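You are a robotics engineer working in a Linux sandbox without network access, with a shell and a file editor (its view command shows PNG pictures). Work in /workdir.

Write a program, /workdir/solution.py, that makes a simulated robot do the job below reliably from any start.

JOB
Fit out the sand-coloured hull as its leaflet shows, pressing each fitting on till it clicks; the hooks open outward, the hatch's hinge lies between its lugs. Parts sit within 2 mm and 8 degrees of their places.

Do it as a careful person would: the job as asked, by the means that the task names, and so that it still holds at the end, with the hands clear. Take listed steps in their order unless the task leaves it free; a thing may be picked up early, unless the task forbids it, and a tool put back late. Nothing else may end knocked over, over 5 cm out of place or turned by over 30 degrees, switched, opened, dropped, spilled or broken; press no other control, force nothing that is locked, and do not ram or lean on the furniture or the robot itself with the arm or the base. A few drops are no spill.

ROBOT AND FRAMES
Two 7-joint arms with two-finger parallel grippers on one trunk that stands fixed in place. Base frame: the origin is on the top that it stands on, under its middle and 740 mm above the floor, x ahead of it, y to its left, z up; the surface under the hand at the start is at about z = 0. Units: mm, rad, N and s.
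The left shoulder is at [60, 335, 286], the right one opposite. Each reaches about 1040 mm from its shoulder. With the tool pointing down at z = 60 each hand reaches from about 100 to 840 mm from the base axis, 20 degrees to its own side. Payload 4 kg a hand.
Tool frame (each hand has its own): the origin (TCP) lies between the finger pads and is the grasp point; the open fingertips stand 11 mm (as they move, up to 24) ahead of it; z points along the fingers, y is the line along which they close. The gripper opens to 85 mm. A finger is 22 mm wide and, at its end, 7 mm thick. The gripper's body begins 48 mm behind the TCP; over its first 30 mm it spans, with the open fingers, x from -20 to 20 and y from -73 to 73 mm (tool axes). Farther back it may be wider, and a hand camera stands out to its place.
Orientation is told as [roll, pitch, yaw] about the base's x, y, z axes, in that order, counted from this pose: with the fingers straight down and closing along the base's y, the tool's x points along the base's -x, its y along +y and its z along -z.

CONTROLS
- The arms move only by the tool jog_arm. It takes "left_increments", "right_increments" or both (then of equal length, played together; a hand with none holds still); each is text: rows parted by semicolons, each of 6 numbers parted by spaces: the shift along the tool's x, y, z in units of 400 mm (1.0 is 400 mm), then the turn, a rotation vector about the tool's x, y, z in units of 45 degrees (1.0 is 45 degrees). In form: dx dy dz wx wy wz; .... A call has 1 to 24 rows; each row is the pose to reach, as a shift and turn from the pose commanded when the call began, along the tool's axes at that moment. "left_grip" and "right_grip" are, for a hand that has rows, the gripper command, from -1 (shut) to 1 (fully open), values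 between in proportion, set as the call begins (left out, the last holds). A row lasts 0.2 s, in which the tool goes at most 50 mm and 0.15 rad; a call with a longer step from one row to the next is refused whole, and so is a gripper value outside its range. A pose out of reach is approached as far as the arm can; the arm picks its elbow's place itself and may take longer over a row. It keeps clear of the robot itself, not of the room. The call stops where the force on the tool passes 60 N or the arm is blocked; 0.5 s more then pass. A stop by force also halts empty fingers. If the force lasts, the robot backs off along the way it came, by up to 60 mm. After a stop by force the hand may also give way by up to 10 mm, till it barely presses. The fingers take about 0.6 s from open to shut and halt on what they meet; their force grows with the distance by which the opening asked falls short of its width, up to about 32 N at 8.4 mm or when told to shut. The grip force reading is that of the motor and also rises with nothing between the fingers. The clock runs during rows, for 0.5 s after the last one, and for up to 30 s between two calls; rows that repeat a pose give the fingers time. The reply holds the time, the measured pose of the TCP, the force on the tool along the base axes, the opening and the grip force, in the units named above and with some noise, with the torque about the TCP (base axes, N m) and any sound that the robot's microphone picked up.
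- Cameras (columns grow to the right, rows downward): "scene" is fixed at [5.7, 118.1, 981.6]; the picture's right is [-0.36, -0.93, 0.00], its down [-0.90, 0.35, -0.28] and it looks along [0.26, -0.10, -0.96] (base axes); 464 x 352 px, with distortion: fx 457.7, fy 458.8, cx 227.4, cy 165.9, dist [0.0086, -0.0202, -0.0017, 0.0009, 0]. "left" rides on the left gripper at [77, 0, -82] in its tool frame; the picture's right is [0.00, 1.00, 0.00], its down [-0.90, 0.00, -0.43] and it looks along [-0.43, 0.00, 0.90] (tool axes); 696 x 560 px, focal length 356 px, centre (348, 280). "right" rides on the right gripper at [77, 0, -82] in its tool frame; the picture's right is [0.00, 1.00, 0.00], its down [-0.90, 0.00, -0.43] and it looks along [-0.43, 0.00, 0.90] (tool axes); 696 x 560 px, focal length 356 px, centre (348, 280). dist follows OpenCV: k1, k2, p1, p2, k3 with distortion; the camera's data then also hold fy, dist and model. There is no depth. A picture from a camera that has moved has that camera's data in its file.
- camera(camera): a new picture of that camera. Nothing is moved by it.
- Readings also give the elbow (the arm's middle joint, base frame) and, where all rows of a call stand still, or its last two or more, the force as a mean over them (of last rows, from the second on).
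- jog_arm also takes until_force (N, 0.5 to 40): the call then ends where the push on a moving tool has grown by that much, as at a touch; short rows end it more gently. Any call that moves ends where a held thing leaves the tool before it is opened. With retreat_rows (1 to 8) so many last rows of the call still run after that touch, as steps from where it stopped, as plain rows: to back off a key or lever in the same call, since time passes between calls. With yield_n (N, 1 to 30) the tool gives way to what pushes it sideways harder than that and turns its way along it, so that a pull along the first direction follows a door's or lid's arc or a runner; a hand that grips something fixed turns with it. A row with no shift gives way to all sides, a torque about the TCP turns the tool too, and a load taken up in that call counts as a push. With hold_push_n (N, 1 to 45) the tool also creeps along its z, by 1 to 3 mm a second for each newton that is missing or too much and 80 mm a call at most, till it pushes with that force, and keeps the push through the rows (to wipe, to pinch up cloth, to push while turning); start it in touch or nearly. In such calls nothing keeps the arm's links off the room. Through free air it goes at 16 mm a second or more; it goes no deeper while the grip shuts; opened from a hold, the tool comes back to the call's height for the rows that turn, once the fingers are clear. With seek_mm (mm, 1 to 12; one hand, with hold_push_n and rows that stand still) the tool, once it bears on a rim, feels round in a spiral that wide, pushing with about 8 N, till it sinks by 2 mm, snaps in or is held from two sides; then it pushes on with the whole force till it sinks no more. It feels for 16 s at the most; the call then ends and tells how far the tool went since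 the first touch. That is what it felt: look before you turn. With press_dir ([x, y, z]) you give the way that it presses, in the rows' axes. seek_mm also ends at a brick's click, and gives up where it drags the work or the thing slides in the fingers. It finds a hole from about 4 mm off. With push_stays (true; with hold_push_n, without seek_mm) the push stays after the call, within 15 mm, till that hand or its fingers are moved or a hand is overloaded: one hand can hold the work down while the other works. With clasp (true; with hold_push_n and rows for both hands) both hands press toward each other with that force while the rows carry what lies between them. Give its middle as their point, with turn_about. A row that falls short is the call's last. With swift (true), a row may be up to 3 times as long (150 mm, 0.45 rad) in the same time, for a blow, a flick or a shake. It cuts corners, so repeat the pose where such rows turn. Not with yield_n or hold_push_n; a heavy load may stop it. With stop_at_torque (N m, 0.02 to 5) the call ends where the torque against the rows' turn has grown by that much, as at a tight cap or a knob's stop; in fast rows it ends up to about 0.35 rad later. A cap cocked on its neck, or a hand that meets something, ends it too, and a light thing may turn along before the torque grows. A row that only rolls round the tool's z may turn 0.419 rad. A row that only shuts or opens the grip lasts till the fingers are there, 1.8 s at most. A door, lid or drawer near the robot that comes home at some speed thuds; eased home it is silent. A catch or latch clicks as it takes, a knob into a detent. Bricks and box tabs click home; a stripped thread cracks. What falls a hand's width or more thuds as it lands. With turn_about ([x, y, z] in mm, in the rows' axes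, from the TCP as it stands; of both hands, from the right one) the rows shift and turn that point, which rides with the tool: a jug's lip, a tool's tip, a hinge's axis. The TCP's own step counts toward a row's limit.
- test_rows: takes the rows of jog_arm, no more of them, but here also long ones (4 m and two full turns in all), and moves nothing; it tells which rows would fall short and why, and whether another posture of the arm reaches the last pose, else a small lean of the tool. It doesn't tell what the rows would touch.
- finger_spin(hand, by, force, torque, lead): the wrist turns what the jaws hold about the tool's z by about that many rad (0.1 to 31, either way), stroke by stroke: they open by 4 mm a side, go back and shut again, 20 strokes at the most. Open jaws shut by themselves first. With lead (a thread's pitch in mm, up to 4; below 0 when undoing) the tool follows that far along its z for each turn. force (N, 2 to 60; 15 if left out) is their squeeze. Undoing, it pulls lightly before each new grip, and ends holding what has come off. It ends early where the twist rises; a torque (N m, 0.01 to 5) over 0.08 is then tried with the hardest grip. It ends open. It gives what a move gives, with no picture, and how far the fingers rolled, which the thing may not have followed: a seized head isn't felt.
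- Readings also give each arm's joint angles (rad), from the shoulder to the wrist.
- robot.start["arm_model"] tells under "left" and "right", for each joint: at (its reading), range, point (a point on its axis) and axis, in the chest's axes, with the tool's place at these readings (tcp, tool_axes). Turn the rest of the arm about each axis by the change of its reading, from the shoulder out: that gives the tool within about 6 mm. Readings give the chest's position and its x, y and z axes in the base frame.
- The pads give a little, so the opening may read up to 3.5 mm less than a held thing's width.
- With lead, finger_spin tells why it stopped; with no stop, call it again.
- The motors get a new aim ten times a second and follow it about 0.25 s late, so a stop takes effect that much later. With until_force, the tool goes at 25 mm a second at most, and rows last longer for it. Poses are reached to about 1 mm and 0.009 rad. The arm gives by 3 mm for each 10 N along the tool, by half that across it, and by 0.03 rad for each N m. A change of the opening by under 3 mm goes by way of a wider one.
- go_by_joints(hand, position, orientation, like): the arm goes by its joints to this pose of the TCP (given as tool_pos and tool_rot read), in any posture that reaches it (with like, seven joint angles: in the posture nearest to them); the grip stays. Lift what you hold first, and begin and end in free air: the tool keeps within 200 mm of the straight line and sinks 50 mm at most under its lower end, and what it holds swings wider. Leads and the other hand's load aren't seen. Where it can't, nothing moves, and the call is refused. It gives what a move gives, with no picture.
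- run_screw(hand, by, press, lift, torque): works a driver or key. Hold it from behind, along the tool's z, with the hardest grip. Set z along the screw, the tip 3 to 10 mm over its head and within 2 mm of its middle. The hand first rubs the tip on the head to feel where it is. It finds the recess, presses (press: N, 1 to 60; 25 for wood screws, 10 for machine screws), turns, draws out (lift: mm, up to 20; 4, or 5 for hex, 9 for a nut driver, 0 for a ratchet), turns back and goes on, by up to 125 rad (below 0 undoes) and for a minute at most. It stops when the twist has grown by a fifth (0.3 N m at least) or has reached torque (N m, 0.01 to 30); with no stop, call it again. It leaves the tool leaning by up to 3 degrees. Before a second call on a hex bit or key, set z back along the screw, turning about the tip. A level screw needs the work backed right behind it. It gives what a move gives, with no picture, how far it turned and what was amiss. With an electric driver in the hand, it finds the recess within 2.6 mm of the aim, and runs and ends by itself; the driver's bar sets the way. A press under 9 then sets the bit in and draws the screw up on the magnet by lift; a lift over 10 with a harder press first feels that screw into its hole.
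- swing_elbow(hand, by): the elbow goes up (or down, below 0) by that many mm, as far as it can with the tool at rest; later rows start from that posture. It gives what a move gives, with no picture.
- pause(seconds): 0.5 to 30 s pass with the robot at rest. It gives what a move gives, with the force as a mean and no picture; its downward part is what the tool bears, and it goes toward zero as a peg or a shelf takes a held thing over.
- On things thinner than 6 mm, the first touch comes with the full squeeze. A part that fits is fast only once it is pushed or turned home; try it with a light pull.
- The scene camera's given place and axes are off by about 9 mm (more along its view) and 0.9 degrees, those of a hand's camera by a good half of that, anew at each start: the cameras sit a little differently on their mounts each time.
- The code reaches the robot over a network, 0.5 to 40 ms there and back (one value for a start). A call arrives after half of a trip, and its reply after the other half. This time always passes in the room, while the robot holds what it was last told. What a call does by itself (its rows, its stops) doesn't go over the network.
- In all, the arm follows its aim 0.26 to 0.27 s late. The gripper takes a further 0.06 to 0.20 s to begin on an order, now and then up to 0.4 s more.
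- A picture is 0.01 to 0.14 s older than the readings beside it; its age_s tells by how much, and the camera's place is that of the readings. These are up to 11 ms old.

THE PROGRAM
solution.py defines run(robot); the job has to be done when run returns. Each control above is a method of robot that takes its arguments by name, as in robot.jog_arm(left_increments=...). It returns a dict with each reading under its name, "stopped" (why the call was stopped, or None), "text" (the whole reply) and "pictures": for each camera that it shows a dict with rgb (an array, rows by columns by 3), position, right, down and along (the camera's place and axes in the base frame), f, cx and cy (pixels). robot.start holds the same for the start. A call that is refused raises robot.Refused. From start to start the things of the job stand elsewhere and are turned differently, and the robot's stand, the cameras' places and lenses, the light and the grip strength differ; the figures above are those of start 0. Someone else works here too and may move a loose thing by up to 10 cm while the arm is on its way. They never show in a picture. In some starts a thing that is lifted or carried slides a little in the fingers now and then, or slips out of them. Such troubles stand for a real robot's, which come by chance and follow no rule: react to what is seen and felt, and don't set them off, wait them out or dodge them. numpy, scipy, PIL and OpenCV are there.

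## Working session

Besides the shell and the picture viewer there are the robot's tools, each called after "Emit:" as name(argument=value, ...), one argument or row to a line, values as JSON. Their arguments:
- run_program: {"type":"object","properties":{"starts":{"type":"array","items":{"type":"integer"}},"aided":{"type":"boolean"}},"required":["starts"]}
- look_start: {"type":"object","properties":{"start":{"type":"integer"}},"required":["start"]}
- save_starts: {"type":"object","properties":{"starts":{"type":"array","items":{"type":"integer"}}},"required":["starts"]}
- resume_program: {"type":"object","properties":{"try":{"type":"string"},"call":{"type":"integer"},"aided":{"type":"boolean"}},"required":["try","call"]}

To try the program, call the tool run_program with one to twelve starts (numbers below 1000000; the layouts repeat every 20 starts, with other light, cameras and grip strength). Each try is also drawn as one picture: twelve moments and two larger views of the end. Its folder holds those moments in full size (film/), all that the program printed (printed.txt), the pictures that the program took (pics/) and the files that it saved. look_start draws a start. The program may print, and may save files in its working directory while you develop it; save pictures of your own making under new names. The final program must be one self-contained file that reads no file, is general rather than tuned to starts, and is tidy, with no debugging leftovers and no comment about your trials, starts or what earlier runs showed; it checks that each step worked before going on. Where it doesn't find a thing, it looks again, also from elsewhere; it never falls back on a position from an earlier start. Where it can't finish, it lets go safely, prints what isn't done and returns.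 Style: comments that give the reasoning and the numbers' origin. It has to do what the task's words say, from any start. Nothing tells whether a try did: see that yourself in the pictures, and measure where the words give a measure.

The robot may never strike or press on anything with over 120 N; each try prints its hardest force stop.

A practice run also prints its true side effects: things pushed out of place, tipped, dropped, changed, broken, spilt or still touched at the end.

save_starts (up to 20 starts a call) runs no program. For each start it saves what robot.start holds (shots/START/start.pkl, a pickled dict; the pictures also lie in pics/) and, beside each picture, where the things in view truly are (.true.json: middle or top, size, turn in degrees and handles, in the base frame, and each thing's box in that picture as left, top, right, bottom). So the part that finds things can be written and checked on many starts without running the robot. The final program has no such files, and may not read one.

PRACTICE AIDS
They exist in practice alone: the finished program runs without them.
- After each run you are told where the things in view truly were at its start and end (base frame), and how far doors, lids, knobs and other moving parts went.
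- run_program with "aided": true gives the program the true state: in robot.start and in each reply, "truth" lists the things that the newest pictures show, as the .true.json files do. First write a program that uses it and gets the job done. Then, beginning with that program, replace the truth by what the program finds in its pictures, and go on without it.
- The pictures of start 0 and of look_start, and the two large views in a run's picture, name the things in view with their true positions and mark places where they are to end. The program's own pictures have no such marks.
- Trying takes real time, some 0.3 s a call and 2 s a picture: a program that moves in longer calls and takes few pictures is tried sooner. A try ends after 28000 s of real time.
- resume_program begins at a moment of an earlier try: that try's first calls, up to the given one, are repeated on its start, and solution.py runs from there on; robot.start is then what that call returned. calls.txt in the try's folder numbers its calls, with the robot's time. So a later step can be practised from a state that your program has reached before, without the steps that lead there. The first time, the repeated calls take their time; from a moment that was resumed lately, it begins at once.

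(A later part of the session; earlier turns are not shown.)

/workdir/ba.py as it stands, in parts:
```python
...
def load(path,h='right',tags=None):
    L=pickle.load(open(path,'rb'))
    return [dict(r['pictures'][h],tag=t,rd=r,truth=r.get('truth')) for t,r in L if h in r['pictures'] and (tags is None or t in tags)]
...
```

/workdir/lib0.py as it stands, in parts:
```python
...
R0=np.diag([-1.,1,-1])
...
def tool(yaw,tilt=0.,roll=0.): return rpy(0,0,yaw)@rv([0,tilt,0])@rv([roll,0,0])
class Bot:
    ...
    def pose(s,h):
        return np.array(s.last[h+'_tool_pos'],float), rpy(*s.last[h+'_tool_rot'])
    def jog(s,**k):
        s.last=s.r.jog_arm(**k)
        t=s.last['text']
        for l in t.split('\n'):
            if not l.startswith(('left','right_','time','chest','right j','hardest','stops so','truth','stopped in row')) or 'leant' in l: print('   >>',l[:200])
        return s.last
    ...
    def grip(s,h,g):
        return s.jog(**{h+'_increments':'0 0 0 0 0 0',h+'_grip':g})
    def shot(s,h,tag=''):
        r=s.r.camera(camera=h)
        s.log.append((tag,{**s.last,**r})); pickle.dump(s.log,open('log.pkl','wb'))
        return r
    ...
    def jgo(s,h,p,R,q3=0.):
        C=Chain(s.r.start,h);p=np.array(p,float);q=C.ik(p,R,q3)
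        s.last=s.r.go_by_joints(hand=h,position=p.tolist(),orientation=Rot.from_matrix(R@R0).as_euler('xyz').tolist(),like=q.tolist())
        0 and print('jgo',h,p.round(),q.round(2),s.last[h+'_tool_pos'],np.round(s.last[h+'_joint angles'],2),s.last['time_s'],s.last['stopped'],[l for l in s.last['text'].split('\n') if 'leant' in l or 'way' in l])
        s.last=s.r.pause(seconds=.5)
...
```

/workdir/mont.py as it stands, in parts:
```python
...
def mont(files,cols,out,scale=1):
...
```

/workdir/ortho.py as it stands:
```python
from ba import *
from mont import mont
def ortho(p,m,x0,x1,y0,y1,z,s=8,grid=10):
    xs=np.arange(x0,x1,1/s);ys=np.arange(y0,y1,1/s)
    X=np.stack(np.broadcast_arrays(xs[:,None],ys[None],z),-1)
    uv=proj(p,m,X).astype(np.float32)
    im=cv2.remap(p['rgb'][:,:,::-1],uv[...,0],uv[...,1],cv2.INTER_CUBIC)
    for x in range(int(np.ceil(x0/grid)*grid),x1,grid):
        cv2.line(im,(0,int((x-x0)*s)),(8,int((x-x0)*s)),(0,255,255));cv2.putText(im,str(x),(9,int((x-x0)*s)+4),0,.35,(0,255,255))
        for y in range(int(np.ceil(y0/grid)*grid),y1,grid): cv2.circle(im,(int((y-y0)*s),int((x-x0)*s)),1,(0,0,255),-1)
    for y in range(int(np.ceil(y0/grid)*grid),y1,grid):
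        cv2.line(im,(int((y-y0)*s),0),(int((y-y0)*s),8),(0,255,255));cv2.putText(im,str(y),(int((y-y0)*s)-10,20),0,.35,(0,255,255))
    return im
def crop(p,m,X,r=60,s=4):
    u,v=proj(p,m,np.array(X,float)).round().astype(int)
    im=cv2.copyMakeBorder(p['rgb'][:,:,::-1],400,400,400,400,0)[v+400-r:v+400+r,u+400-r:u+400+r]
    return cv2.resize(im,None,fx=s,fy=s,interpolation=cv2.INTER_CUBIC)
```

```bash
cd /workdir; d=$(ls -d runs/* | tail -1); cat $d/printed.txt | cut -c1-220 | head -24
```

```text
zero rows 0.8 s
[[-0.2 -0.2 -0.2 -0.1 -0.1]
 [ 0.3  0.3  0.3  0.3  0.3]
 [ 0.3  0.3  0.3  0.3  0.3]]
z5 1row 0.8 s
[[ -0.1   1.1   0.7   0.4   0.9   0.7   1.1   0.6  -0.4  -0.3  -0.6   0.   -0.2]
 [  0.3   0.2  -0.8  -0.8  -0.7  -0.8   0.2  -0.7  -0.6  -1.5  -0.9   0.   -0.9]
 [  0.3  -5.9 -10.8 -15.  -21.6 -25.8 -29.9 -34.7 -40.9 -45.4 -49.4 -55.5 -60.7]]
z5 10rows 2.6 s
[[  0.2   0.7  -0.2   0.    0.3  -0.9  -0.3  -0.3   0.1   0.    0.8  -0.4  -0.4]
 [  0.2   0.5  -0.2  -0.4   0.6  -0.2   0.5  -0.2   0.    0.1  -0.6  -1.1  -0.5]
 [  0.   -5.2 -10.1 -14.5 -19.5 -25.3 -30.2 -35.  -40.2 -45.3 -50.  -55.2 -59.8]]
z0.1 0.8 s
[[ 0.   0.  -0.7 -0.6 -0.6 -0.6 -0.6  0.5  0.5  0.2  0.3 -0.1 -0.1]
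 [ 0.1  0.1  1.4  1.3  1.3  1.3  1.3  0.8  1.1 -0.3 -0.2  0.1  0.1]
 [-0.2 -0.2 -1.2 -1.2 -1.2 -1.2 -1.2 -2.2 -1.1 -1.4 -1.2 -2.3 -2.3]]
z1 0.8 s
[[ -0.2   0.    0.8   0.9   0.8   0.8   0.8   0.9  -0.4   0.   -0.2  -0.2  -0.5]
 [  0.   -0.2  -0.6  -0.5  -0.9  -0.6  -0.6  -0.4  -0.2  -0.1  -0.3  -0.3  -0.2]
 [  0.2  -1.1  -2.3  -2.9  -4.5  -5.6  -5.5  -7.4  -7.6  -9.3 -11.  -11.  -12. ]]
z+-20 0.8 s
[[ -0.2   1.1   0.3   0.5   0.4   0.7  -0.7   1.7   0.2  -1.2  -0.3   0.2   0. ]
 [ -0.1  -0.1  -1.2   0.2  -0.2   0.3  -0.2   0.7   0.2   1.8   0.9   1.    1.1]
 [  0.2 -19.2   0.8 -19.6   1.7 -19.6  -1.4 -21.8  -0.7 -21.1  -0.2 -19.7  -0.8]]
```

```bash
cd /workdir; cat >> lib0.py <<'E'
def tip(w): return np.interp(w,[0,13,30,51,68,85],[24.1,24.1,23.6,20.8,16.8,11])
def fine(b,h,p,R,tol=.3):
    for i in range(4):
        b.last=b.r.go_by_joints(hand=h,position=list(map(float,p)),orientation=Rot.from_matrix(R@R0).as_euler('xyz').tolist(),like=b.last[h+'_joint angles'])
        if 'heard' in b.last['text']: print('   >>',[l for l in b.last['text'].split('\n') if 'heard' in l])
        if np.linalg.norm((b.pose(h)[0]-p)[:2])<tol: break
def push(b,h,F,n,**k): return b.jog(**{h+'_increments':';'.join(['0 0 0 0 0 0']*n)},hold_push_n=F,**k)
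E
cat lib0.py kin.py > solution.py; cat >> solution.py <<'E'
def run(robot):
    b=Bot(robot); P=np.pi; A=np.array; h='right'
    def rep(t): print(t,b.last['right_tool_pos'],b.last['right_ft_force'],b.last.get('right_mean force'),b.last['right_grip_width'])
    b.jgo('left',[330,300,500],tool(0))
    u=lambda a:A([np.cos(np.radians(a)),np.sin(np.radians(a))])
    J=[('plate',A([206,228]),4,44,1.5,0,[414.7,40.5],-90,53),
       ('hatch',A([274,-117])+5*u(142),-38,36,1.5,0,[414.7,122.5],-270,53),
       ('box',A([179,56]),-85,22,8,0,[414.7,222.6],0,31),
       ('hook',A([293,134]),-85,8,27,7,[430.7,-95-4.5],-90,24.5),
       ('hook',A([290,170]),-85,8,27,7,[398.7,-95-4.5],-90,24.5),
       ('flap',A([286,210]),5,5,27,8,[466.7,-96.6],0,16.4),
       ('flap',A([283,246]),-85,22,27,8,[466.7,217.6],-90,16.4)]
    for n,xy,y0,w,tz,fz,txy,y1,sz in J:
        z=tz+tip(w);R=tool(np.radians(y0))
        b.jgo(h,[*xy,130],R); b.grip(h,(w+12)/42.5-1)
        fine(b,h,A([*xy,z]),R)
        b.grip(h,-1);rep(n+' gripped');dz=b.pose(h)[0][2]-fz
        fine(b,h,A([*xy,130]),R,9);b.shot(h,n+'_hand')
        if y0 in(5,-85) and n!='box' and xy[1]!=170:
            b.jgo(h,[300,-40,330],tool(-P/2,-1.)); b.shot('left',n+'_side0')
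            b.jgo(h,[330,215,345],tool(-P/2,-1.)) if 0 else 0
        R=tool(np.radians(y1))
        b.jgo(h,[*txy,sz+dz+50],R);fine(b,h,A([*txy,sz+dz+10]),R);rep(' above (seat at %.1f)'%(sz+dz));b.shot(h,n+'_above')
        for F,k in ((4,8),(8,4),(12,4),(18,4),(25,4)):
            push(b,h,F,k);rep(' push %d'%F)
            if 'snap' in b.last['text']: break
        b.last=robot.pause(seconds=.5);rep(' rest')
        b.grip(h,(w+8)/42.5-1);rep(' open')
        fine(b,h,A([*txy,sz+dz+60]),R,9);r=b.shot(h,n+'_done')
        print([(t['centre'],t['yaw'],t['tilt']) for t in r['truth'] if n in t['name'] and t['centre'][0]>340])
E
```

```text
(no output)
```

Emit:
run_program(
  starts=[0],
  aided=true,
)

```text
start 0: the program crashed; ended at 108 s after 71 calls; force stops 0; side effects: big hook is still touched; picture: runs/009_start0/film.png
truly, at the start (base frame, mm): large mud flap middle [277.0, 317.0, 27.0], turned -85.0 degrees; large mud flap middle [280.0, 281.0, 27.0], turned -85.0 degrees; large mud flap middle [283.0, 246.0, 27.0], turned -85.0 degrees; large mud flap middle [286.0, 210.0, 27.0], turned -85.0 degrees; large tow hook middle [290.0, 170.0, 26.0], turned -85.0 degrees; large tow hook middle [293.0, 134.0, 26.0], turned -85.0 degrees; large spare wheel middle [163.0, -157.0, 7.0], turned 144.0 degrees; large armour plate middle [206.0, 228.0, 5.0], turned -176.0 degrees; large hatch cover middle [274.0, -117.0, 6.0], turned 142.0 degrees; large stowage box middle [179.0, 56.0, 11.0], turned -175.0 degrees; large sand-coloured hull middle [415.0, 65.0, 36.0], turned -90.0 degrees; fittings rack middle [285.0, 228.0, 8.0], turned -85.0 degrees; leaflet middle [606.0, 59.0, 133.0], turned -91.0 degrees; road wheel middle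 [409.0, -268.0, 10.0], turned -90.0 degrees; road wheel middle [337.0, -268.0, 10.0], turned -90.0 degrees; toothed drive wheel middle [481.0, -268.0, 10.0], turned -90.0 degrees
truly, at the end (base frame, mm): large mud flap middle [277.0, 317.0, 27.0], turned -85.0 degrees; large mud flap middle [280.0, 281.0, 27.0], turned -85.0 degrees; large mud flap middle [283.0, 245.0, 27.0], turned -85.0 degrees; large mud flap middle [286.0, 209.0, 27.0], turned -85.0 degrees; large tow hook middle [290.0, 170.0, 26.0], turned -85.0 degrees; large tow hook middle [293.0, 134.0, 106.0], turned -85.0 degrees; large spare wheel middle [163.0, -157.0, 7.0], turned 144.0 degrees; large armour plate middle [415.0, 39.0, 57.0], turned 90.0 degrees; large hatch cover middle [415.0, 126.0, 58.0], turned -90.0 degrees; large stowage box middle [415.0, 222.0, 42.0], turned -90.0 degrees; fittings rack middle [285.0, 227.0, 8.0], turned -85.0 degrees; large sand-coloured hull middle [415.0, 65.0, 36.0], turned -90.0 degrees; leaflet middle [606.0, 59.0, 133.0], turned -91.0 degrees; road wheel middle [265.0, -268.0, 10.0], turned -90.0 degrees; road wheel middle [337.0, -268.0, 10.0], turned -90.0 degrees
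0.9, 0.6, -0.5] [0.07, -0.1, 0.02] 43.8
 above (seat at 76.4) [415.2, 40.6, 86.6] [0.8, -0.6, 0.2] None 43.8
   >> heard: snap
 push 4 [414.8, 40.0, 75.5] [-0.6, -0.9, 2.4] [0.14, -0.3, 0.79] 43.8
 rest [414.8, 40.0, 75.5] [-0.5, -0.9, 3.8] [-0.05, -1.21, 2.87] 43.8
 open [415.0, 40.3, 73.6] [0.4, 0.2, -0.5] [-0.48, -0.65, 1.33] 52.4
[([415.0, 40.0, 57.0], 90.0, 0)]
hatch gripped [270.1, -113.7, 24.1] [-1.1, 0.6, 0.7] [-0.05, 0.17, 0.16] 35.9
 above (seat at 77.1) [414.5, 122.4, 86.9] [0.8, -0.9, 0.0] None 35.9
   >> heard: snap
 push 4 [414.7, 122.4, 76.1] [-0.9, -1.8, 3.8] [-0.26, -0.35, 1.08] 35.9
 rest [414.7, 122.4, 76.1] [-0.7, -1.8, 3.9] [-0.97, -1.43, 4.67] 35.9
 open [414.6, 122.4, 76.0] [-0.3, -0.5, 0.5] [-0.06, -0.29, 0.36] 44.2
[([415.0, 127.0, 58.0], -90.0, 0)]
box gripped [178.8, 56.3, 31.8] [0.8, 0.4, 0.7] [-0.13, -0.09, -0.03] 21.9
 above (seat at 62.8) [414.5, 222.5, 73.2] [0.0, 0.5, -0.3] None 21.9
 push 4 [414.7, 222.8, 62.9] [-0.2, -1.8, 5.3] [-0.12, -0.42, 1.73] 21.9
 push 8 [414.7, 222.9, 62.8] [-2.8, -3.0, 7.9] [-1.26, -1.88, 6.98] 21.9
 push 12 [414.7, 223.0, 62.6] [-2.3, -3.6, 11.8] [-2.43, -3.52, 10.82] 21.9
 push 18 [414.8, 223.3, 62.0] [-3.3, -5.0, 17.9] [-3.47, -5.07, 16.05] 21.9
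 push 25 [414.8, 223.4, 61.8] [-3.8, -5.0, 23.6] [-4.16, -5.97, 22.57] 21.9
 rest [414.8, 223.5, 61.7] [-4.2, -4.6, 23.6] [-3.58, -5.37, 23.18] 21.9
 open [413.9, 224.0, 63.1] [-1.1, 1.9, 2.7] [-0.26, 1.75, 1.32] 29.7
[([415.0, 222.0, 42.0], -90.0, 0)]
hook gripped [293.0, 134.2, 50.8] [-0.4, -0.4, -0.1] [-0.16, 0.12, -0.18] 8.1
Traceback (most recent call last):
  File "solution.py", line 128, in run
    b.jgo(h,[300,-40,330],tool(-P/2,-1.)); b.shot('left',n+'_side0')
    ~~~~~^^^^^^^^^^^^^^^^^^^^^^^^^^^^^^^^
  File "solution.py", line 64, in jgo
    s.last=s.r.go_by_joints(hand=h,position=p.tolist(),orientation=Rot.from_matrix(R@R0).as_euler('xyz').tolist(),like=q.tolist())
           ~~~~~~~~~~~~~~~~^^^^^^^^^^^^^^^^^^^^^^^^^^^^^^^^^^^^^^^^^^^^^^^^^^^^^^^^^^^^^^^^^^^^^^^^^^^^^^^^^^^^^^^^^^^^^^^^^^^^^^^
Refused: it found no way there; nothing moved
```

```bash
cd /workdir; d=$(ls -d runs/* | tail -1); cat $d/printed.txt | cut -c1-220 | head -45
```

```text
plate gripped [206.2, 227.7, 23.4] [0.9, 0.6, -0.5] [0.07, -0.1, 0.02] 43.8
 above (seat at 76.4) [415.2, 40.6, 86.6] [0.8, -0.6, 0.2] None 43.8
   >> heard: snap
 push 4 [414.8, 40.0, 75.5] [-0.6, -0.9, 2.4] [0.14, -0.3, 0.79] 43.8
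 rest [414.8, 40.0, 75.5] [-0.5, -0.9, 3.8] [-0.05, -1.21, 2.87] 43.8
 open [415.0, 40.3, 73.6] [0.4, 0.2, -0.5] [-0.48, -0.65, 1.33] 52.4
[([415.0, 40.0, 57.0], 90.0, 0)]
hatch gripped [270.1, -113.7, 24.1] [-1.1, 0.6, 0.7] [-0.05, 0.17, 0.16] 35.9
 above (seat at 77.1) [414.5, 122.4, 86.9] [0.8, -0.9, 0.0] None 35.9
   >> heard: snap
 push 4 [414.7, 122.4, 76.1] [-0.9, -1.8, 3.8] [-0.26, -0.35, 1.08] 35.9
 rest [414.7, 122.4, 76.1] [-0.7, -1.8, 3.9] [-0.97, -1.43, 4.67] 35.9
 open [414.6, 122.4, 76.0] [-0.3, -0.5, 0.5] [-0.06, -0.29, 0.36] 44.2
[([415.0, 127.0, 58.0], -90.0, 0)]
box gripped [178.8, 56.3, 31.8] [0.8, 0.4, 0.7] [-0.13, -0.09, -0.03] 21.9
 above (seat at 62.8) [414.5, 222.5, 73.2] [0.0, 0.5, -0.3] None 21.9
 push 4 [414.7, 222.8, 62.9] [-0.2, -1.8, 5.3] [-0.12, -0.42, 1.73] 21.9
 push 8 [414.7, 222.9, 62.8] [-2.8, -3.0, 7.9] [-1.26, -1.88, 6.98] 21.9
 push 12 [414.7, 223.0, 62.6] [-2.3, -3.6, 11.8] [-2.43, -3.52, 10.82] 21.9
 push 18 [414.8, 223.3, 62.0] [-3.3, -5.0, 17.9] [-3.47, -5.07, 16.05] 21.9
 push 25 [414.8, 223.4, 61.8] [-3.8, -5.0, 23.6] [-4.16, -5.97, 22.57] 21.9
 rest [414.8, 223.5, 61.7] [-4.2, -4.6, 23.6] [-3.58, -5.37, 23.18] 21.9
 open [413.9, 224.0, 63.1] [-1.1, 1.9, 2.7] [-0.26, 1.75, 1.32] 29.7
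[([415.0, 222.0, 42.0], -90.0, 0)]
hook gripped [293.0, 134.2, 50.8] [-0.4, -0.4, -0.1] [-0.16, 0.12, -0.18] 8.1
Traceback (most recent call last):
  File "solution.py", line 128, in run
    b.jgo(h,[300,-40,330],tool(-P/2,-1.)); b.shot('left',n+'_side0')
    ~~~~~^^^^^^^^^^^^^^^^^^^^^^^^^^^^^^^^
  File "solution.py", line 64, in jgo
    s.last=s.r.go_by_joints(hand=h,position=p.tolist(),orientation=Rot.from_matrix(R@R0).as_euler('xyz').tolist(),like=q.tolist())
           ~~~~~~~~~~~~~~~~^^^^^^^^^^^^^^^^^^^^^^^^^^^^^^^^^^^^^^^^^^^^^^^^^^^^^^^^^^^^^^^^^^^^^^^^^^^^^^^^^^^^^^^^^^^^^^^^^^^^^^^
Refused: it found no way there; nothing moved
```

```bash
cd /workdir; cat lib0.py kin.py > solution.py; cat >> solution.py <<'E'
def run(robot):
    b=Bot(robot); P=np.pi; A=np.array; h='right'
    def rep(t): print(t,b.last['right_tool_pos'],b.last['right_ft_force'],b.last['right_grip_width'])
    b.jgo('left',[330,300,500],tool(0))
    u=lambda a:A([np.cos(np.radians(a)),np.sin(np.radians(a))])
    J=[('box',A([179,56]),-85+90,40,8,0,[414.7,222.6],-90,31),
       ('hook',A([293,134]),-85,8,27,7,[430.7,-95-4.5],-90,24.5),
       ('hook',A([290,170]),95,8,27,7,[398.7,-95-4.5],90,24.5),
       ('flap',A([286,210]),5,5,32,8,[466.7,-96.6],0,16.4),
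       ('flap',A([283,246]),-85,22,27,8,[466.7,217.6],-90,16.4),
       ('flap',A([280,281]),-85,22,27,8,[362.7,-96.6],-90,16.4)]
    for n,xy,y0,w,tz,fz,txy,y1,sz in J:
        z=tz+tip(w);R=tool(np.radians(y0))
        b.jgo(h,[*xy,130],R); b.grip(h,(w+12)/42.5-1);fine(b,h,A([*xy,z+40]),R);b.shot(h,n+'_pre')
        fine(b,h,A([*xy,z]),R);b.shot(h,n+'_at')
        b.grip(h,-1);rep(n+' gripped');dz=b.pose(h)[0][2]-fz
        fine(b,h,A([*xy,130]),R,9);b.jgo(h,[250,0,130],R);b.shot(h,n+'_hand')
        R=tool(np.radians(y1))
        b.jgo(h,[*txy,sz+dz+50],R);fine(b,h,A([*txy,sz+dz+11]),R);rep(' above (seat at %.1f)'%(sz+dz));b.shot(h,n+'_above')
        for F,k in ((3,10),(5,4),(8,4),(12,4),(18,4),(25,4)):
            push(b,h,F,k);rep(' push %d'%F)
            if 'snap' in b.last['text']: break
        push(b,h,2,4);rep(' rest');b.shot(h,n+'_in')
        b.grip(h,(w+8)/42.5-1);rep(' open')
        fine(b,h,A([*txy,sz+dz+60]),R,9);r=b.shot(h,n+'_done')
        print([(t['centre'],t['yaw'],t['tilt']) for t in r['truth'] if n in t['name'] and t['centre'][0]>340])
E
```

```text
(no output)
```

Emit:
run_program(
  starts=[0],
  aided=true,
)

```text
start 0: the program ran to its end; ended at 206 s after 172 calls; force stops 0; side effects: none; picture: runs/010_start0/film.png
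truly, at the start (base frame, mm): large mud flap middle [277.0, 317.0, 27.0], turned -85.0 degrees; large mud flap middle [280.0, 281.0, 27.0], turned -85.0 degrees; large mud flap middle [283.0, 246.0, 27.0], turned -85.0 degrees; large mud flap middle [286.0, 210.0, 27.0], turned -85.0 degrees; large tow hook middle [290.0, 170.0, 26.0], turned -85.0 degrees; large tow hook middle [293.0, 134.0, 26.0], turned -85.0 degrees; large spare wheel middle [163.0, -157.0, 7.0], turned 144.0 degrees; large armour plate middle [206.0, 228.0, 5.0], turned -176.0 degrees; large hatch cover middle [274.0, -117.0, 6.0], turned 142.0 degrees; large stowage box middle [179.0, 56.0, 11.0], turned -175.0 degrees; large sand-coloured hull middle [415.0, 65.0, 36.0], turned -90.0 degrees; fittings rack middle [285.0, 228.0, 8.0], turned -85.0 degrees; leaflet middle [606.0, 59.0, 133.0], turned -91.0 degrees; road wheel middle [409.0, -268.0, 10.0], turned -90.0 degrees; road wheel middle [337.0, -268.0, 10.0], turned -90.0 degrees; toothed drive wheel middle [481.0, -268.0, 10.0], turned -90.0 degrees
truly, at the end (base frame, mm): large mud flap middle [277.0, 317.0, 27.0], turned -85.0 degrees; large mud flap middle [363.0, -97.0, 35.0], turned -90.0 degrees; large mud flap middle [364.0, 260.0, 8.0], turned 90.0 degrees; large mud flap middle [320.0, 197.0, 6.0], turned -175.0 degrees; large tow hook middle [399.0, -98.0, 43.0], turned -90.0 degrees; large tow hook middle [431.0, -98.0, 43.0], turned -90.0 degrees; large spare wheel middle [163.0, -157.0, 7.0], turned 144.0 degrees; large armour plate middle [206.0, 228.0, 5.0], turned -176.0 degrees; large hatch cover middle [274.0, -117.0, 6.0], turned 142.0 degrees; large stowage box middle [414.0, 222.0, 41.0], turned 90.0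 degrees; large sand-coloured hull middle [415.0, 65.0, 36.0], turned -90.0 degrees; road wheel middle [337.0, -268.0, 10.0], turned -90.0 degrees; road wheel middle [409.0, -268.0, 10.0], turned -90.0 degrees; road wheel middle [265.0, -268.0, 10.0], turned -90.0 degrees; toothed drive wheel middle [481.0, -268.0, 10.0], turned -90.0 degrees; road wheel middle [337.0, -340.0, 10.0], turned -90.0 degrees
.1, 55.8, 30.1] [0.5, -0.8, -0.9] 39.9
 above (seat at 61.1) [414.9, 222.5, 71.7] [-0.5, -0.2, 0.0] 39.9
   >> heard: snap
 push 3 [414.6, 222.1, 60.4] [0.2, -0.9, 1.9] 39.9
   >> heard: pop
 rest [414.5, 222.1, 60.3] [0.4, -0.4, 0.1] 39.9
 open [414.5, 222.1, 60.2] [0.0, 0.2, -0.1] 48.0
[([415.0, 222.0, 41.0], 90.0, 0)]
hook gripped [293.5, 134.4, 51.0] [-0.3, -0.8, 0.3] 8.0
 above (seat at 68.5) [431.2, -99.6, 79.8] [0.4, -0.2, 0.2] 8.0
   >> heard: snap
 push 3 [430.5, -99.2, 67.8] [-0.5, -0.3, 1.8] 8.0
 rest [430.5, -99.2, 67.7] [-0.9, 0.0, 3.2] 8.0
 open [430.2, -99.7, 67.3] [-0.3, -0.5, -0.2] 16.5
[([431.0, -99.0, 43.0], -90.0, 0)]
hook gripped [290.1, 170.0, 51.3] [0.4, -0.8, -0.4] 8.0
 above (seat at 68.8) [399.1, -99.4, 79.4] [0.3, -0.2, 0.4] 8.0
   >> heard: snap
 push 3 [398.9, -99.5, 68.0] [-0.8, -0.9, 2.9] 8.0
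 rest [398.9, -99.5, 68.0] [-1.1, 0.1, 3.2] 8.0
 open [398.9, -99.4, 66.8] [0.4, 1.1, 0.5] 16.4
[([399.0, -99.0, 43.0], -90.0, 0), ([431.0, -99.0, 43.0], -90.0, 0)]
flap gripped [285.9, 210.0, 56.4] [0.3, -1.0, -0.5] 4.4
 above (seat at 64.8) [467.0, -97.0, 75.3] [-0.2, -0.4, -0.4] 0.0
 push 3 [466.7, -96.8, 63.0] [-1.0, 0.3, -0.2] 0.0
 push 5 [467.0, -96.8, 55.3] [-0.6, 0.0, 0.5] 0.0
 push 8 [466.9, -97.1, 46.8] [-0.9, -0.7, 7.7] 0.0
 push 12 [466.9, -97.1, 46.8] [-1.9, -1.1, 11.3] 0.0
 push 18 [466.9, -97.1, 46.8] [-4.9, -2.7, 16.9] 0.0
 push 25 [466.9, -97.1, 46.8] [-6.6, -3.9, 24.7] 0.0
 rest [466.8, -97.2, 46.9] [-0.2, 0.1, 0.3] 0.0
 open [466.8, -97.9, 47.7] [-0.5, -1.9, 2.3] 13.7
[]
flap gripped [283.5, 246.2, 50.8] [0.0, -0.3, 0.9] 22.0
 above (seat at 59.2) [467.2, 217.4, 70.4] [0.7, 0.0, 0.0] 0.0
 push 3 [466.5, 218.7, 57.7] [-1.2, 2.3, 2.9] 0.0
 push 5 [466.8, 218.9, 55.4] [0.2, 2.1, 3.5] 0.0
 push 8 [466.6, 219.1, 47.2] [-0.1, 3.7, 1.5] 0.0
 push 12 [466.7, 219.2, 46.9] [-4.6, -1.7, 12.5] 0.0
 push 18 [466.7, 219.2, 46.9] [-5.2, -3.1, 18.3] 0.0
 push 25 [466.7, 219.2, 46.9] [-7.5, -6.3, 25.5] 0.0
 rest [466.7, 219.1, 46.9] [-0.5, 2.7, 2.6] 0.0
 open [467.0, 217.9, 46.3] [-0.3, 0.6, -0.2] 29.9
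[([364.0, 260.0, 8.0], 90.0, 72)]
flap gripped [279.6, 281.2, 50.8] [0.1, 0.2, 0.0] 21.9
 above (seat at 59.2) [362.5, -96.4, 70.3] [-0.8, 0.1, 0.4] 21.9
 push 3 [363.0, -97.2, 60.5] [0.2, -1.1, 0.1] 21.9
   >> heard: snap
 push 5 [363.0, -97.2, 58.9] [-1.2, -1.4, 6.1] 21.9
 rest [363.1, -96.7, 58.9] [-0.4, -2.0, 2.9] 21.9
 open [363.0, -96.7, 57.5] [0.9, 0.8, 0.0] 30.0
[([363.0, -97.0, 35.0], -90.0, 0), ([364.0, 260.0, 8.0], 90.0, 72)]
```

```bash
cd /workdir; d=$(ls -d runs/* | tail -1); cat $d/printed.txt | cut -c1-220 | head -20; python3 -c "
from t1 import *
V=load('$d/log.pkl')
S=[p for p in V if p['tag'].endswith('_hand')]+[p for p in V if p['tag'].endswith('_above')]
mont([cv2.resize((255*(p['rgb'][220:450,258:438,::-1]/255.)**.7).astype(np.uint8),None,fx=1.8,fy=1.8,interpolation=cv2.INTER_CUBIC) for p in S],6,'v/a.png')
"
```

```text
box gripped [179.1, 55.8, 30.1] [0.5, -0.8, -0.9] 39.9
 above (seat at 61.1) [414.9, 222.5, 71.7] [-0.5, -0.2, 0.0] 39.9
   >> heard: snap
 push 3 [414.6, 222.1, 60.4] [0.2, -0.9, 1.9] 39.9
   >> heard: pop
 rest [414.5, 222.1, 60.3] [0.4, -0.4, 0.1] 39.9
 open [414.5, 222.1, 60.2] [0.0, 0.2, -0.1] 48.0
[([415.0, 222.0, 41.0], 90.0, 0)]
hook gripped [293.5, 134.4, 51.0] [-0.3, -0.8, 0.3] 8.0
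 above (seat at 68.5) [431.2, -99.6, 79.8] [0.4, -0.2, 0.2] 8.0
   >> heard: snap
 push 3 [430.5, -99.2, 67.8] [-0.5, -0.3, 1.8] 8.0
 rest [430.5, -99.2, 67.7] [-0.9, 0.0, 3.2] 8.0
 open [430.2, -99.7, 67.3] [-0.3, -0.5, -0.2] 16.5
[([431.0, -99.0, 43.0], -90.0, 0)]
hook gripped [290.1, 170.0, 51.3] [0.4, -0.8, -0.4] 8.0
 above (seat at 68.8) [399.1, -99.4, 79.4] [0.3, -0.2, 0.4] 8.0
   >> heard: snap
 push 3 [398.9, -99.5, 68.0] [-0.8, -0.9, 2.9] 8.0
 rest [398.9, -99.5, 68.0] [-1.1, 0.1, 3.2] 8.0
```

View /workdir/v/a.png

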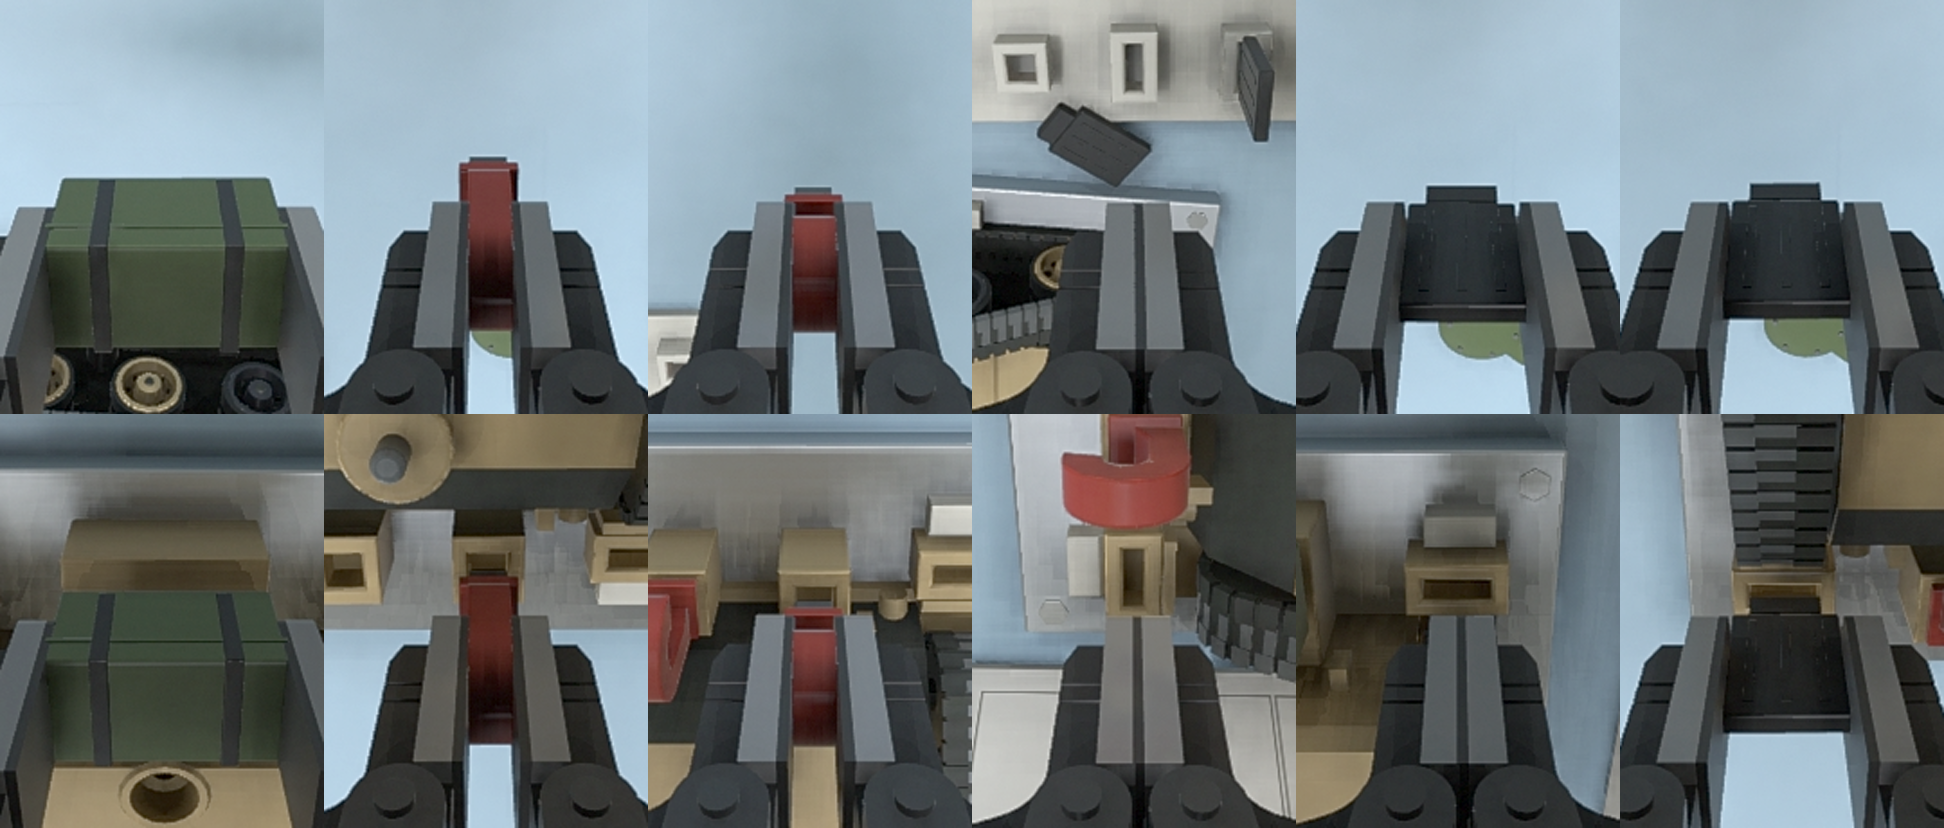

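```bash
cd /workdir; cat >> lib0.py <<'E'
class Spy:
    def __init__(s,r): s.r=r; s.start=r.start; s.Refused=r.Refused; s.n=0; s.f=open('replies.txt','w')
    def __getattr__(s,k):
        def f(**a):
            s.n+=1
            try: r=getattr(s.r,k)(**a)
            except s.Refused as e: print('   !!',s.n,k,e); raise
            s.f.write('#%d %s %s\n%s\n'%(s.n,k,str(a)[:200],r['text'].split('truth')[0]));s.f.flush()
            for l in r['text'].split('\n'):
                if k!='camera' and (not l.startswith(('left','right','time','chest','hardest','stops so','truth')) or 'leant' in l or 'hand' in l[:12]): print('   >>',s.n,k,l[:200])
            return r
        return f
E
sed -i "s/print('   >>',l\[:200\])/pass/; s/if 'heard' in b.last\['text'\]: print.*/pass/" lib0.py
cat lib0.py kin.py > solution.py; cat >> solution.py <<'E'
def run(robot):
    robot=Spy(robot)
    b=Bot(robot); P=np.pi; A=np.array; h='right'
    def rep(t): print(t,b.last['right_tool_pos'],b.last['right_ft_force'],b.last.get('right_mean force'),b.last['right_grip_width'])
    b.jgo('left',[330,300,500],tool(0))
    J=[('flap',A([286,210]),-85,22,27,8,[466.7,-96.6],-90,16.4),
       ('flap',A([283,246]),-85,22,27,8,[466.7,217.6],-90,16.4),
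       ('flap',A([280,281]),-85,22,27,8,[362.7,-96.6],-90,16.4),
       ('flap',A([277,317]),-85,22,27,8,[362.7,217.6],-90,16.4),
       ('box',A([179,56]),-85+90,40,8,0,[414.7,222.3],-90,31),
       ('hook',A([293,134]),-85,8,27,7,[430.7,-95-4.5],-90,24.5)]
    for n,xy,y0,w,tz,fz,txy,y1,sz in J:
        z=tz+tip(w);R=tool(np.radians(y0))
        b.jgo(h,[*xy,130],R); b.grip(h,(w+12)/42.5-1)
        fine(b,h,A([*xy,z]),R)
        b.grip(h,-1);rep(n+' gripped');dz=b.pose(h)[0][2]-fz
        fine(b,h,A([*xy,100]),R,9);r=b.shot(h,n+'_hand')
        print([(t['centre'],t['yaw'],t['tilt']) for t in r['truth'] if n in t['name'] and t['centre'][2]>50],b.pose(h)[0])
        R=tool(np.radians(y1))
        b.jgo(h,[*txy,sz+dz+50],R)
        if b.last['right_grip_width']<2: print('LOST');continue
        fine(b,h,A([*txy,sz+dz+11]),R);rep(' above (seat at %.1f)'%(sz+dz));r=b.shot(h,n+'_above')
        print([(t['centre'],t['yaw'],t['tilt']) for t in r['truth'] if n in t['name'] and t['centre'][0]>340])
        for F,k in ((6,8),(6,3),(10,3)):
            push(b,h,F,k);rep(' push %d'%F)
        if n!='flap' or xy[1]==210:
            for k in range(14):
                b.jog(right_increments='0 0 -0.0025 0 0 0;0 0 -0.0025 0 0 0;0 0 -0.0025 0 0 0');rep('  pull')
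                if 'pop' in b.last['text']: break
            for F,k in ((6,8),(6,3)):
                push(b,h,F,k);rep(' push %d'%F)
        b.grip(h,(w+8)/42.5-1);rep(' open')
        fine(b,h,A([*txy,sz+dz+60]),R,9);r=b.shot(h,n+'_done')
        print([(t['centre'],t['yaw'],t['tilt']) for t in r['truth'] if n in t['name'] and t['centre'][0]>340])
E
```

```text
(no output)
```

Emit:
run_program(
  starts=[0],
  aided=true,
)

```text
start 0: the program ran to its end; ended at 171 s after 143 calls; force stops 0; side effects: none; picture: runs/011_start0/film.png
truly, at the start (base frame, mm): large mud flap middle [277.0, 317.0, 27.0], turned -85.0 degrees; large mud flap middle [280.0, 281.0, 27.0], turned -85.0 degrees; large mud flap middle [283.0, 246.0, 27.0], turned -85.0 degrees; large mud flap middle [286.0, 210.0, 27.0], turned -85.0 degrees; large tow hook middle [290.0, 170.0, 26.0], turned -85.0 degrees; large tow hook middle [293.0, 134.0, 26.0], turned -85.0 degrees; large spare wheel middle [163.0, -157.0, 7.0], turned 144.0 degrees; large armour plate middle [206.0, 228.0, 5.0], turned -176.0 degrees; large hatch cover middle [274.0, -117.0, 6.0], turned 142.0 degrees; large stowage box middle [179.0, 56.0, 11.0], turned -175.0 degrees; large sand-coloured hull middle [415.0, 65.0, 36.0], turned -90.0 degrees; fittings rack middle [285.0, 228.0, 8.0], turned -85.0 degrees; leaflet middle [606.0, 59.0, 133.0], turned -91.0 degrees; road wheel middle [409.0, -268.0, 10.0], turned -90.0 degrees; road wheel middle [337.0, -268.0, 10.0], turned -90.0 degrees; toothed drive wheel middle [481.0, -268.0, 10.0], turned -90.0 degrees
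truly, at the end (base frame, mm): large mud flap middle [363.0, 217.0, 35.0], turned -90.0 degrees; large mud flap middle [363.0, -98.0, 35.0], turned -90.0 degrees; large mud flap middle [467.0, 217.0, 35.0], turned -90.0 degrees; large mud flap middle [146.0, 177.0, 2.0], turned 42.0 degrees; large tow hook middle [289.0, 169.0, 26.0], turned -86.0 degrees; large tow hook middle [431.0, -99.0, 43.0], turned -90.0 degrees; large spare wheel middle [163.0, -157.0, 7.0], turned 144.0 degrees; large armour plate middle [206.0, 228.0, 5.0], turned -175.0 degrees; large hatch cover middle [274.0, -117.0, 6.0], turned 142.0 degrees; large stowage box middle [415.0, 221.0, 41.0], turned 90.0 degrees; large sand-coloured hull middle [415.0, 65.0, 36.0], turned -90.0 degrees; road wheel middle [409.0, -268.0, 10.0], turned -90.0 degrees; toothed drive wheel middle [481.0, -268.0, 10.0], turned -90.0 degrees; road wheel middle [337.0, -268.0, 10.0], turned -90.0 degrees; leaflet middle [606.0, 59.0, 133.0], turned -91.0 degrees; road wheel middle [265.0, -268.0, 10.0], turned -90.0 degrees
 8.11] 40.1
  pull [415.2, 222.2, 60.1] [-1.0, -2.8, 8.4] [-1.36, -2.81, 7.72] 40.1
  pull [415.2, 222.2, 60.1] [-1.8, -2.5, 5.6] [-1.42, -2.14, 6.24] 40.1
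  pull [415.1, 222.2, 60.1] [-0.3, 0.8, 5.1] [0.14, 0.43, 4.24] 40.1
  pull [415.1, 222.2, 60.1] [0.3, 1.4, 2.6] [0.68, 1.17, 3.13] 40.1
  pull [414.8, 221.7, 60.1] [1.1, 0.5, 2.8] [0.24, 0.85, 2.1] 40.1
  pull [415.0, 221.9, 60.1] [-0.4, -1.3, 0.9] [-0.39, -1.5, 1.56] 40.1
   >> 104 jog_arm heard: pop
  pull [414.2, 222.5, 62.3] [0.1, -0.4, 0.8] [0.24, -0.93, 0.07] 40.1
   >> 105 jog_arm heard: snap
 push 6 [414.3, 222.5, 60.1] [-0.9, -2.4, 4.9] [-0.71, -2.19, 4.63] 40.1
 push 6 [414.3, 222.5, 60.1] [-1.0, -2.3, 6.4] [-0.94, -2.22, 5.85] 40.1
 open [414.3, 222.5, 60.1] [0.2, 0.1, -0.4] [0.27, 0.03, 0.17] 47.7
[([414.0, 222.0, 41.0], 90.0, 0)]
hook gripped [292.9, 134.1, 50.9] [-0.7, 0.1, 0.3] [0.06, -0.22, 0.1] 8.0
[([293.0, 134.0, 75.0], -85.0, 0)] [293.5 134.2  99.8]
 above (seat at 68.4) [430.8, -99.3, 79.6] [0.2, -0.5, 0.1] None 8.0
[([431.0, -100.0, 55.0], -90.0, 0)]
   >> 122 jog_arm heard: snap
 push 6 [430.9, -98.9, 68.2] [0.3, 1.4, 6.9] [-0.25, 1.05, 2.86] 8.0
 push 6 [430.9, -98.9, 68.2] [-1.4, 1.3, 6.3] [-0.5, 1.44, 6.08] 8.0
 push 10 [430.9, -98.9, 68.1] [-2.2, 0.0, 10.7] [-1.53, 0.45, 10.08] 8.0
  pull [430.9, -98.8, 68.1] [-2.0, 0.5, 10.0] [-1.85, -0.63, 9.42] 8.0
  pull [430.9, -98.9, 68.1] [-0.1, 1.4, 6.6] [-0.77, 0.63, 6.8] 8.0
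  pull [430.9, -98.9, 68.1] [-1.8, 2.0, 4.9] [-1.43, 2.14, 4.82] 8.0
  pull [430.9, -98.9, 68.1] [-0.2, 2.1, 4.3] [-0.49, 1.94, 5.05] 8.0
  pull [430.9, -98.8, 68.1] [0.9, 1.2, 3.3] [-0.07, 0.54, 3.14] 8.0
  pull [430.1, -98.6, 68.0] [1.9, 0.0, -0.1] [1.34, -0.06, 0.53] 8.0
  pull [430.1, -98.6, 68.0] [3.0, -1.1, -2.0] [3.0, -0.73, -1.96] 8.0
  pull [430.1, -98.2, 69.6] [0.5, 0.6, -2.8] [1.59, 0.5, -3.3] 8.0
  pull [430.1, -98.5, 70.7] [0.3, 1.3, -3.2] [0.61, 0.96, -3.36] 8.0
  pull [430.2, -98.3, 71.5] [1.0, 1.6, -2.2] [0.22, 1.29, -2.96] 8.0
  pull [430.4, -98.4, 72.5] [0.1, 1.8, -3.4] [0.62, 1.4, -3.39] 8.0
  pull [430.9, -98.7, 74.6] [0.2, -0.7, -3.2] [-0.12, 0.24, -3.22] 8.0
  pull [430.9, -98.7, 75.8] [0.1, -0.4, -3.4] [-0.46, 0.31, -2.89] 8.0
  pull [430.6, -99.7, 76.5] [-0.7, 0.3, -3.1] [0.08, 0.2, -2.63] 8.0
 push 6 [431.0, -98.7, 67.9] [-2.5, -0.3, 6.4] [-1.23, -0.13, 3.9] 8.0
 push 6 [431.0, -98.7, 67.9] [-2.2, -0.8, 6.9] [-1.96, -1.44, 6.66] 8.0
 open [431.1, -98.8, 67.9] [0.2, -0.5, -0.5] [-0.47, 0.16, -0.16] 16.3
[([431.0, -99.0, 43.0], -90.0, 0)]
```

```bash
cd /workdir; d=$(ls -d runs/* | tail -1); cat $d/printed.txt | cut -c1-200 | head -72
```

```text
flap gripped [286.1, 209.6, 50.5] [0.4, 0.5, 0.3] [-0.04, 0.2, 0.11] 22.1
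[([286.0, 209.0, 76.0], -85.0, 0)] [286.4 209.1 100.1]
   >> 13 go_by_joints stopped (right hand): the held thing left the tool; the commanded pose is now the measured one
LOST
flap gripped [283.0, 245.8, 50.8] [-0.5, -0.5, 0.6] [0.01, 0.04, 0.0] 21.9
[([283.0, 246.0, 77.0], -85.0, 0)] [283.4 246.1 100.5]
 above (seat at 59.2) [466.6, 217.2, 70.1] [-1.1, 0.6, -0.2] None 21.9
[([467.0, 217.0, 46.0], -90.0, 0)]
   >> 30 jog_arm heard: snap
 push 6 [467.0, 217.8, 58.5] [-1.4, -2.6, 6.9] [-0.14, -1.14, 2.6] 21.9
 push 6 [467.0, 217.8, 58.5] [-1.4, -2.9, 6.6] [-0.96, -2.1, 6.08] 21.9
 push 10 [467.0, 217.8, 58.5] [-1.9, -5.1, 10.2] [-1.85, -3.53, 8.67] 21.9
   >> 33 jog_arm heard: pop
 open [467.0, 217.7, 58.4] [-0.3, -0.8, -0.3] [0.1, -0.13, 0.06] 30.0
[([467.0, 217.0, 35.0], -90.0, 0)]
flap gripped [280.6, 281.2, 50.5] [0.1, -0.1, 0.0] [0.12, -0.07, 0.06] 21.8
[([280.0, 281.0, 76.0], -85.0, 0)] [280.  280.8 100.1]
 above (seat at 58.9) [362.6, -96.1, 70.0] [0.2, -0.1, 0.3] None 21.8
[([363.0, -96.0, 46.0], -90.0, 0), ([467.0, 217.0, 35.0], -90.0, 0)]
   >> 53 jog_arm heard: snap
 push 6 [363.2, -96.6, 58.3] [-0.2, -1.2, 7.4] [-0.25, -0.57, 2.77] 21.8
 push 6 [363.1, -96.6, 58.4] [-1.2, -1.4, 5.9] [-1.07, -1.19, 5.71] 21.8
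 push 10 [363.1, -96.6, 58.4] [-2.6, -2.0, 9.7] [-1.47, -1.71, 9.48] 21.8
 open [363.0, -96.7, 58.5] [0.6, -0.6, -0.2] [-0.15, -0.05, 0.28] 30.2
[([363.0, -97.0, 35.0], -90.0, 0), ([467.0, 217.0, 35.0], -90.0, 0)]
flap gripped [276.5, 317.0, 50.5] [-0.5, 0.3, 1.0] [0.18, -0.05, -0.1] 22.1
[([277.0, 316.0, 76.0], -85.0, 0)] [277.4 316.9  99.8]
 above (seat at 58.9) [362.6, 218.0, 69.7] [-0.1, -0.7, -0.1] None 22.1
[([363.0, 218.0, 46.0], -90.0, 0), ([363.0, -97.0, 35.0], -90.0, 0), ([467.0, 217.0, 35.0], -90.0, 0)]
   >> 76 jog_arm heard: snap
 push 6 [363.1, 217.9, 58.2] [-0.1, -0.3, 6.8] [-0.34, -0.41, 2.87] 22.1
 push 6 [363.1, 217.9, 58.2] [0.0, -0.5, 6.4] [-0.2, -1.35, 6.28] 22.1
 push 10 [363.1, 217.9, 58.2] [-1.2, -2.2, 8.2] [-0.98, -1.97, 8.26] 22.1
   >> 79 jog_arm heard: pop
 open [363.0, 217.8, 58.1] [0.2, -0.7, 0.5] [0.08, -0.31, 0.46] 29.9
[([363.0, 217.0, 35.0], -90.0, 0), ([363.0, -97.0, 35.0], -90.0, 0), ([467.0, 217.0, 35.0], -90.0, 0)]
box gripped [179.1, 55.6, 30.1] [0.7, 0.7, 0.8] [-0.07, -0.14, 0.22] 40.1
[([179.0, 57.0, 81.0], -175.0, 0)] [178.6  56.6 100.2]
 above (seat at 61.1) [414.6, 222.1, 71.8] [0.4, -0.2, -0.6] None 40.1
[([415.0, 222.0, 53.0], 90.0, 0)]
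   >> 94 jog_arm heard: snap
 push 6 [415.1, 222.2, 60.1] [-1.7, -2.3, 5.8] [-0.33, -0.96, 3.11] 40.1
 push 6 [415.1, 222.2, 60.1] [-1.7, -2.4, 6.5] [-1.14, -1.71, 5.86] 40.1
 push 10 [415.2, 222.2, 60.1] [-1.9, -3.3, 8.8] [-1.61, -3.1, 8.38] 40.1
  pull [415.2, 222.2, 60.1] [-2.1, -3.3, 7.5] [-1.75, -2.79, 8.11] 40.1
  pull [415.2, 222.2, 60.1] [-1.0, -2.8, 8.4] [-1.36, -2.81, 7.72] 40.1
  pull [415.2, 222.2, 60.1] [-1.8, -2.5, 5.6] [-1.42, -2.14, 6.24] 40.1
  pull [415.1, 222.2, 60.1] [-0.3, 0.8, 5.1] [0.14, 0.43, 4.24] 40.1
  pull [415.1, 222.2, 60.1] [0.3, 1.4, 2.6] [0.68, 1.17, 3.13] 40.1
  pull [414.8, 221.7, 60.1] [1.1, 0.5, 2.8] [0.24, 0.85, 2.1] 40.1
  pull [415.0, 221.9, 60.1] [-0.4, -1.3, 0.9] [-0.39, -1.5, 1.56] 40.1
   >> 104 jog_arm heard: pop
  pull [414.2, 222.5, 62.3] [0.1, -0.4, 0.8] [0.24, -0.93, 0.07] 40.1
   >> 105 jog_arm heard: snap
 push 6 [414.3, 222.5, 60.1] [-0.9, -2.4, 4.9] [-0.71, -2.19, 4.63] 40.1
 push 6 [414.3, 222.5, 60.1] [-1.0, -2.3, 6.4] [-0.94, -2.22, 5.85] 40.1
 open [414.3, 222.5, 60.1] [0.2, 0.1, -0.4] [0.27, 0.03, 0.17] 47.7
[([414.0, 222.0, 41.0], 90.0, 0)]
hook gripped [292.9, 134.1, 50.9] [-0.7, 0.1, 0.3] [0.06, -0.22, 0.1] 8.0
[([293.0, 134.0, 75.0], -85.0, 0)] [293.5 134.2  99.8]
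 above (seat at 68.4) [430.8, -99.3, 79.6] [0.2, -0.5, 0.1] None 8.0
[([431.0, -100.0, 55.0], -90.0, 0)]
   >> 122 jog_arm heard: snap
 push 6 [430.9, -98.9, 68.2] [0.3, 1.4, 6.9] [-0.25, 1.05, 2.86] 8.0
 push 6 [430.9, -98.9, 68.2] [-1.4, 1.3, 6.3] [-0.5, 1.44, 6.08] 8.0
 push 10 [430.9, -98.9, 68.1] [-2.2, 0.0, 10.7] [-1.53, 0.45, 10.08] 8.0
  pull [430.9, -98.8, 68.1] [-2.0, 0.5, 10.0] [-1.85, -0.63, 9.42] 8.0
  pull [430.9, -98.9, 68.1] [-0.1, 1.4, 6.6] [-0.77, 0.63, 6.8] 8.0
  pull [430.9, -98.9, 68.1] [-1.8, 2.0, 4.9] [-1.43, 2.14, 4.82] 8.0
  pull [430.9, -98.9, 68.1] [-0.2, 2.1, 4.3] [-0.49, 1.94, 5.05] 8.0
  pull [430.9, -98.8, 68.1] [0.9, 1.2, 3.3] [-0.07, 0.54, 3.14] 8.0
  pull [430.1, -98.6, 68.0] [1.9, 0.0, -0.1] [1.34, -0.06, 0.53] 8.0
```

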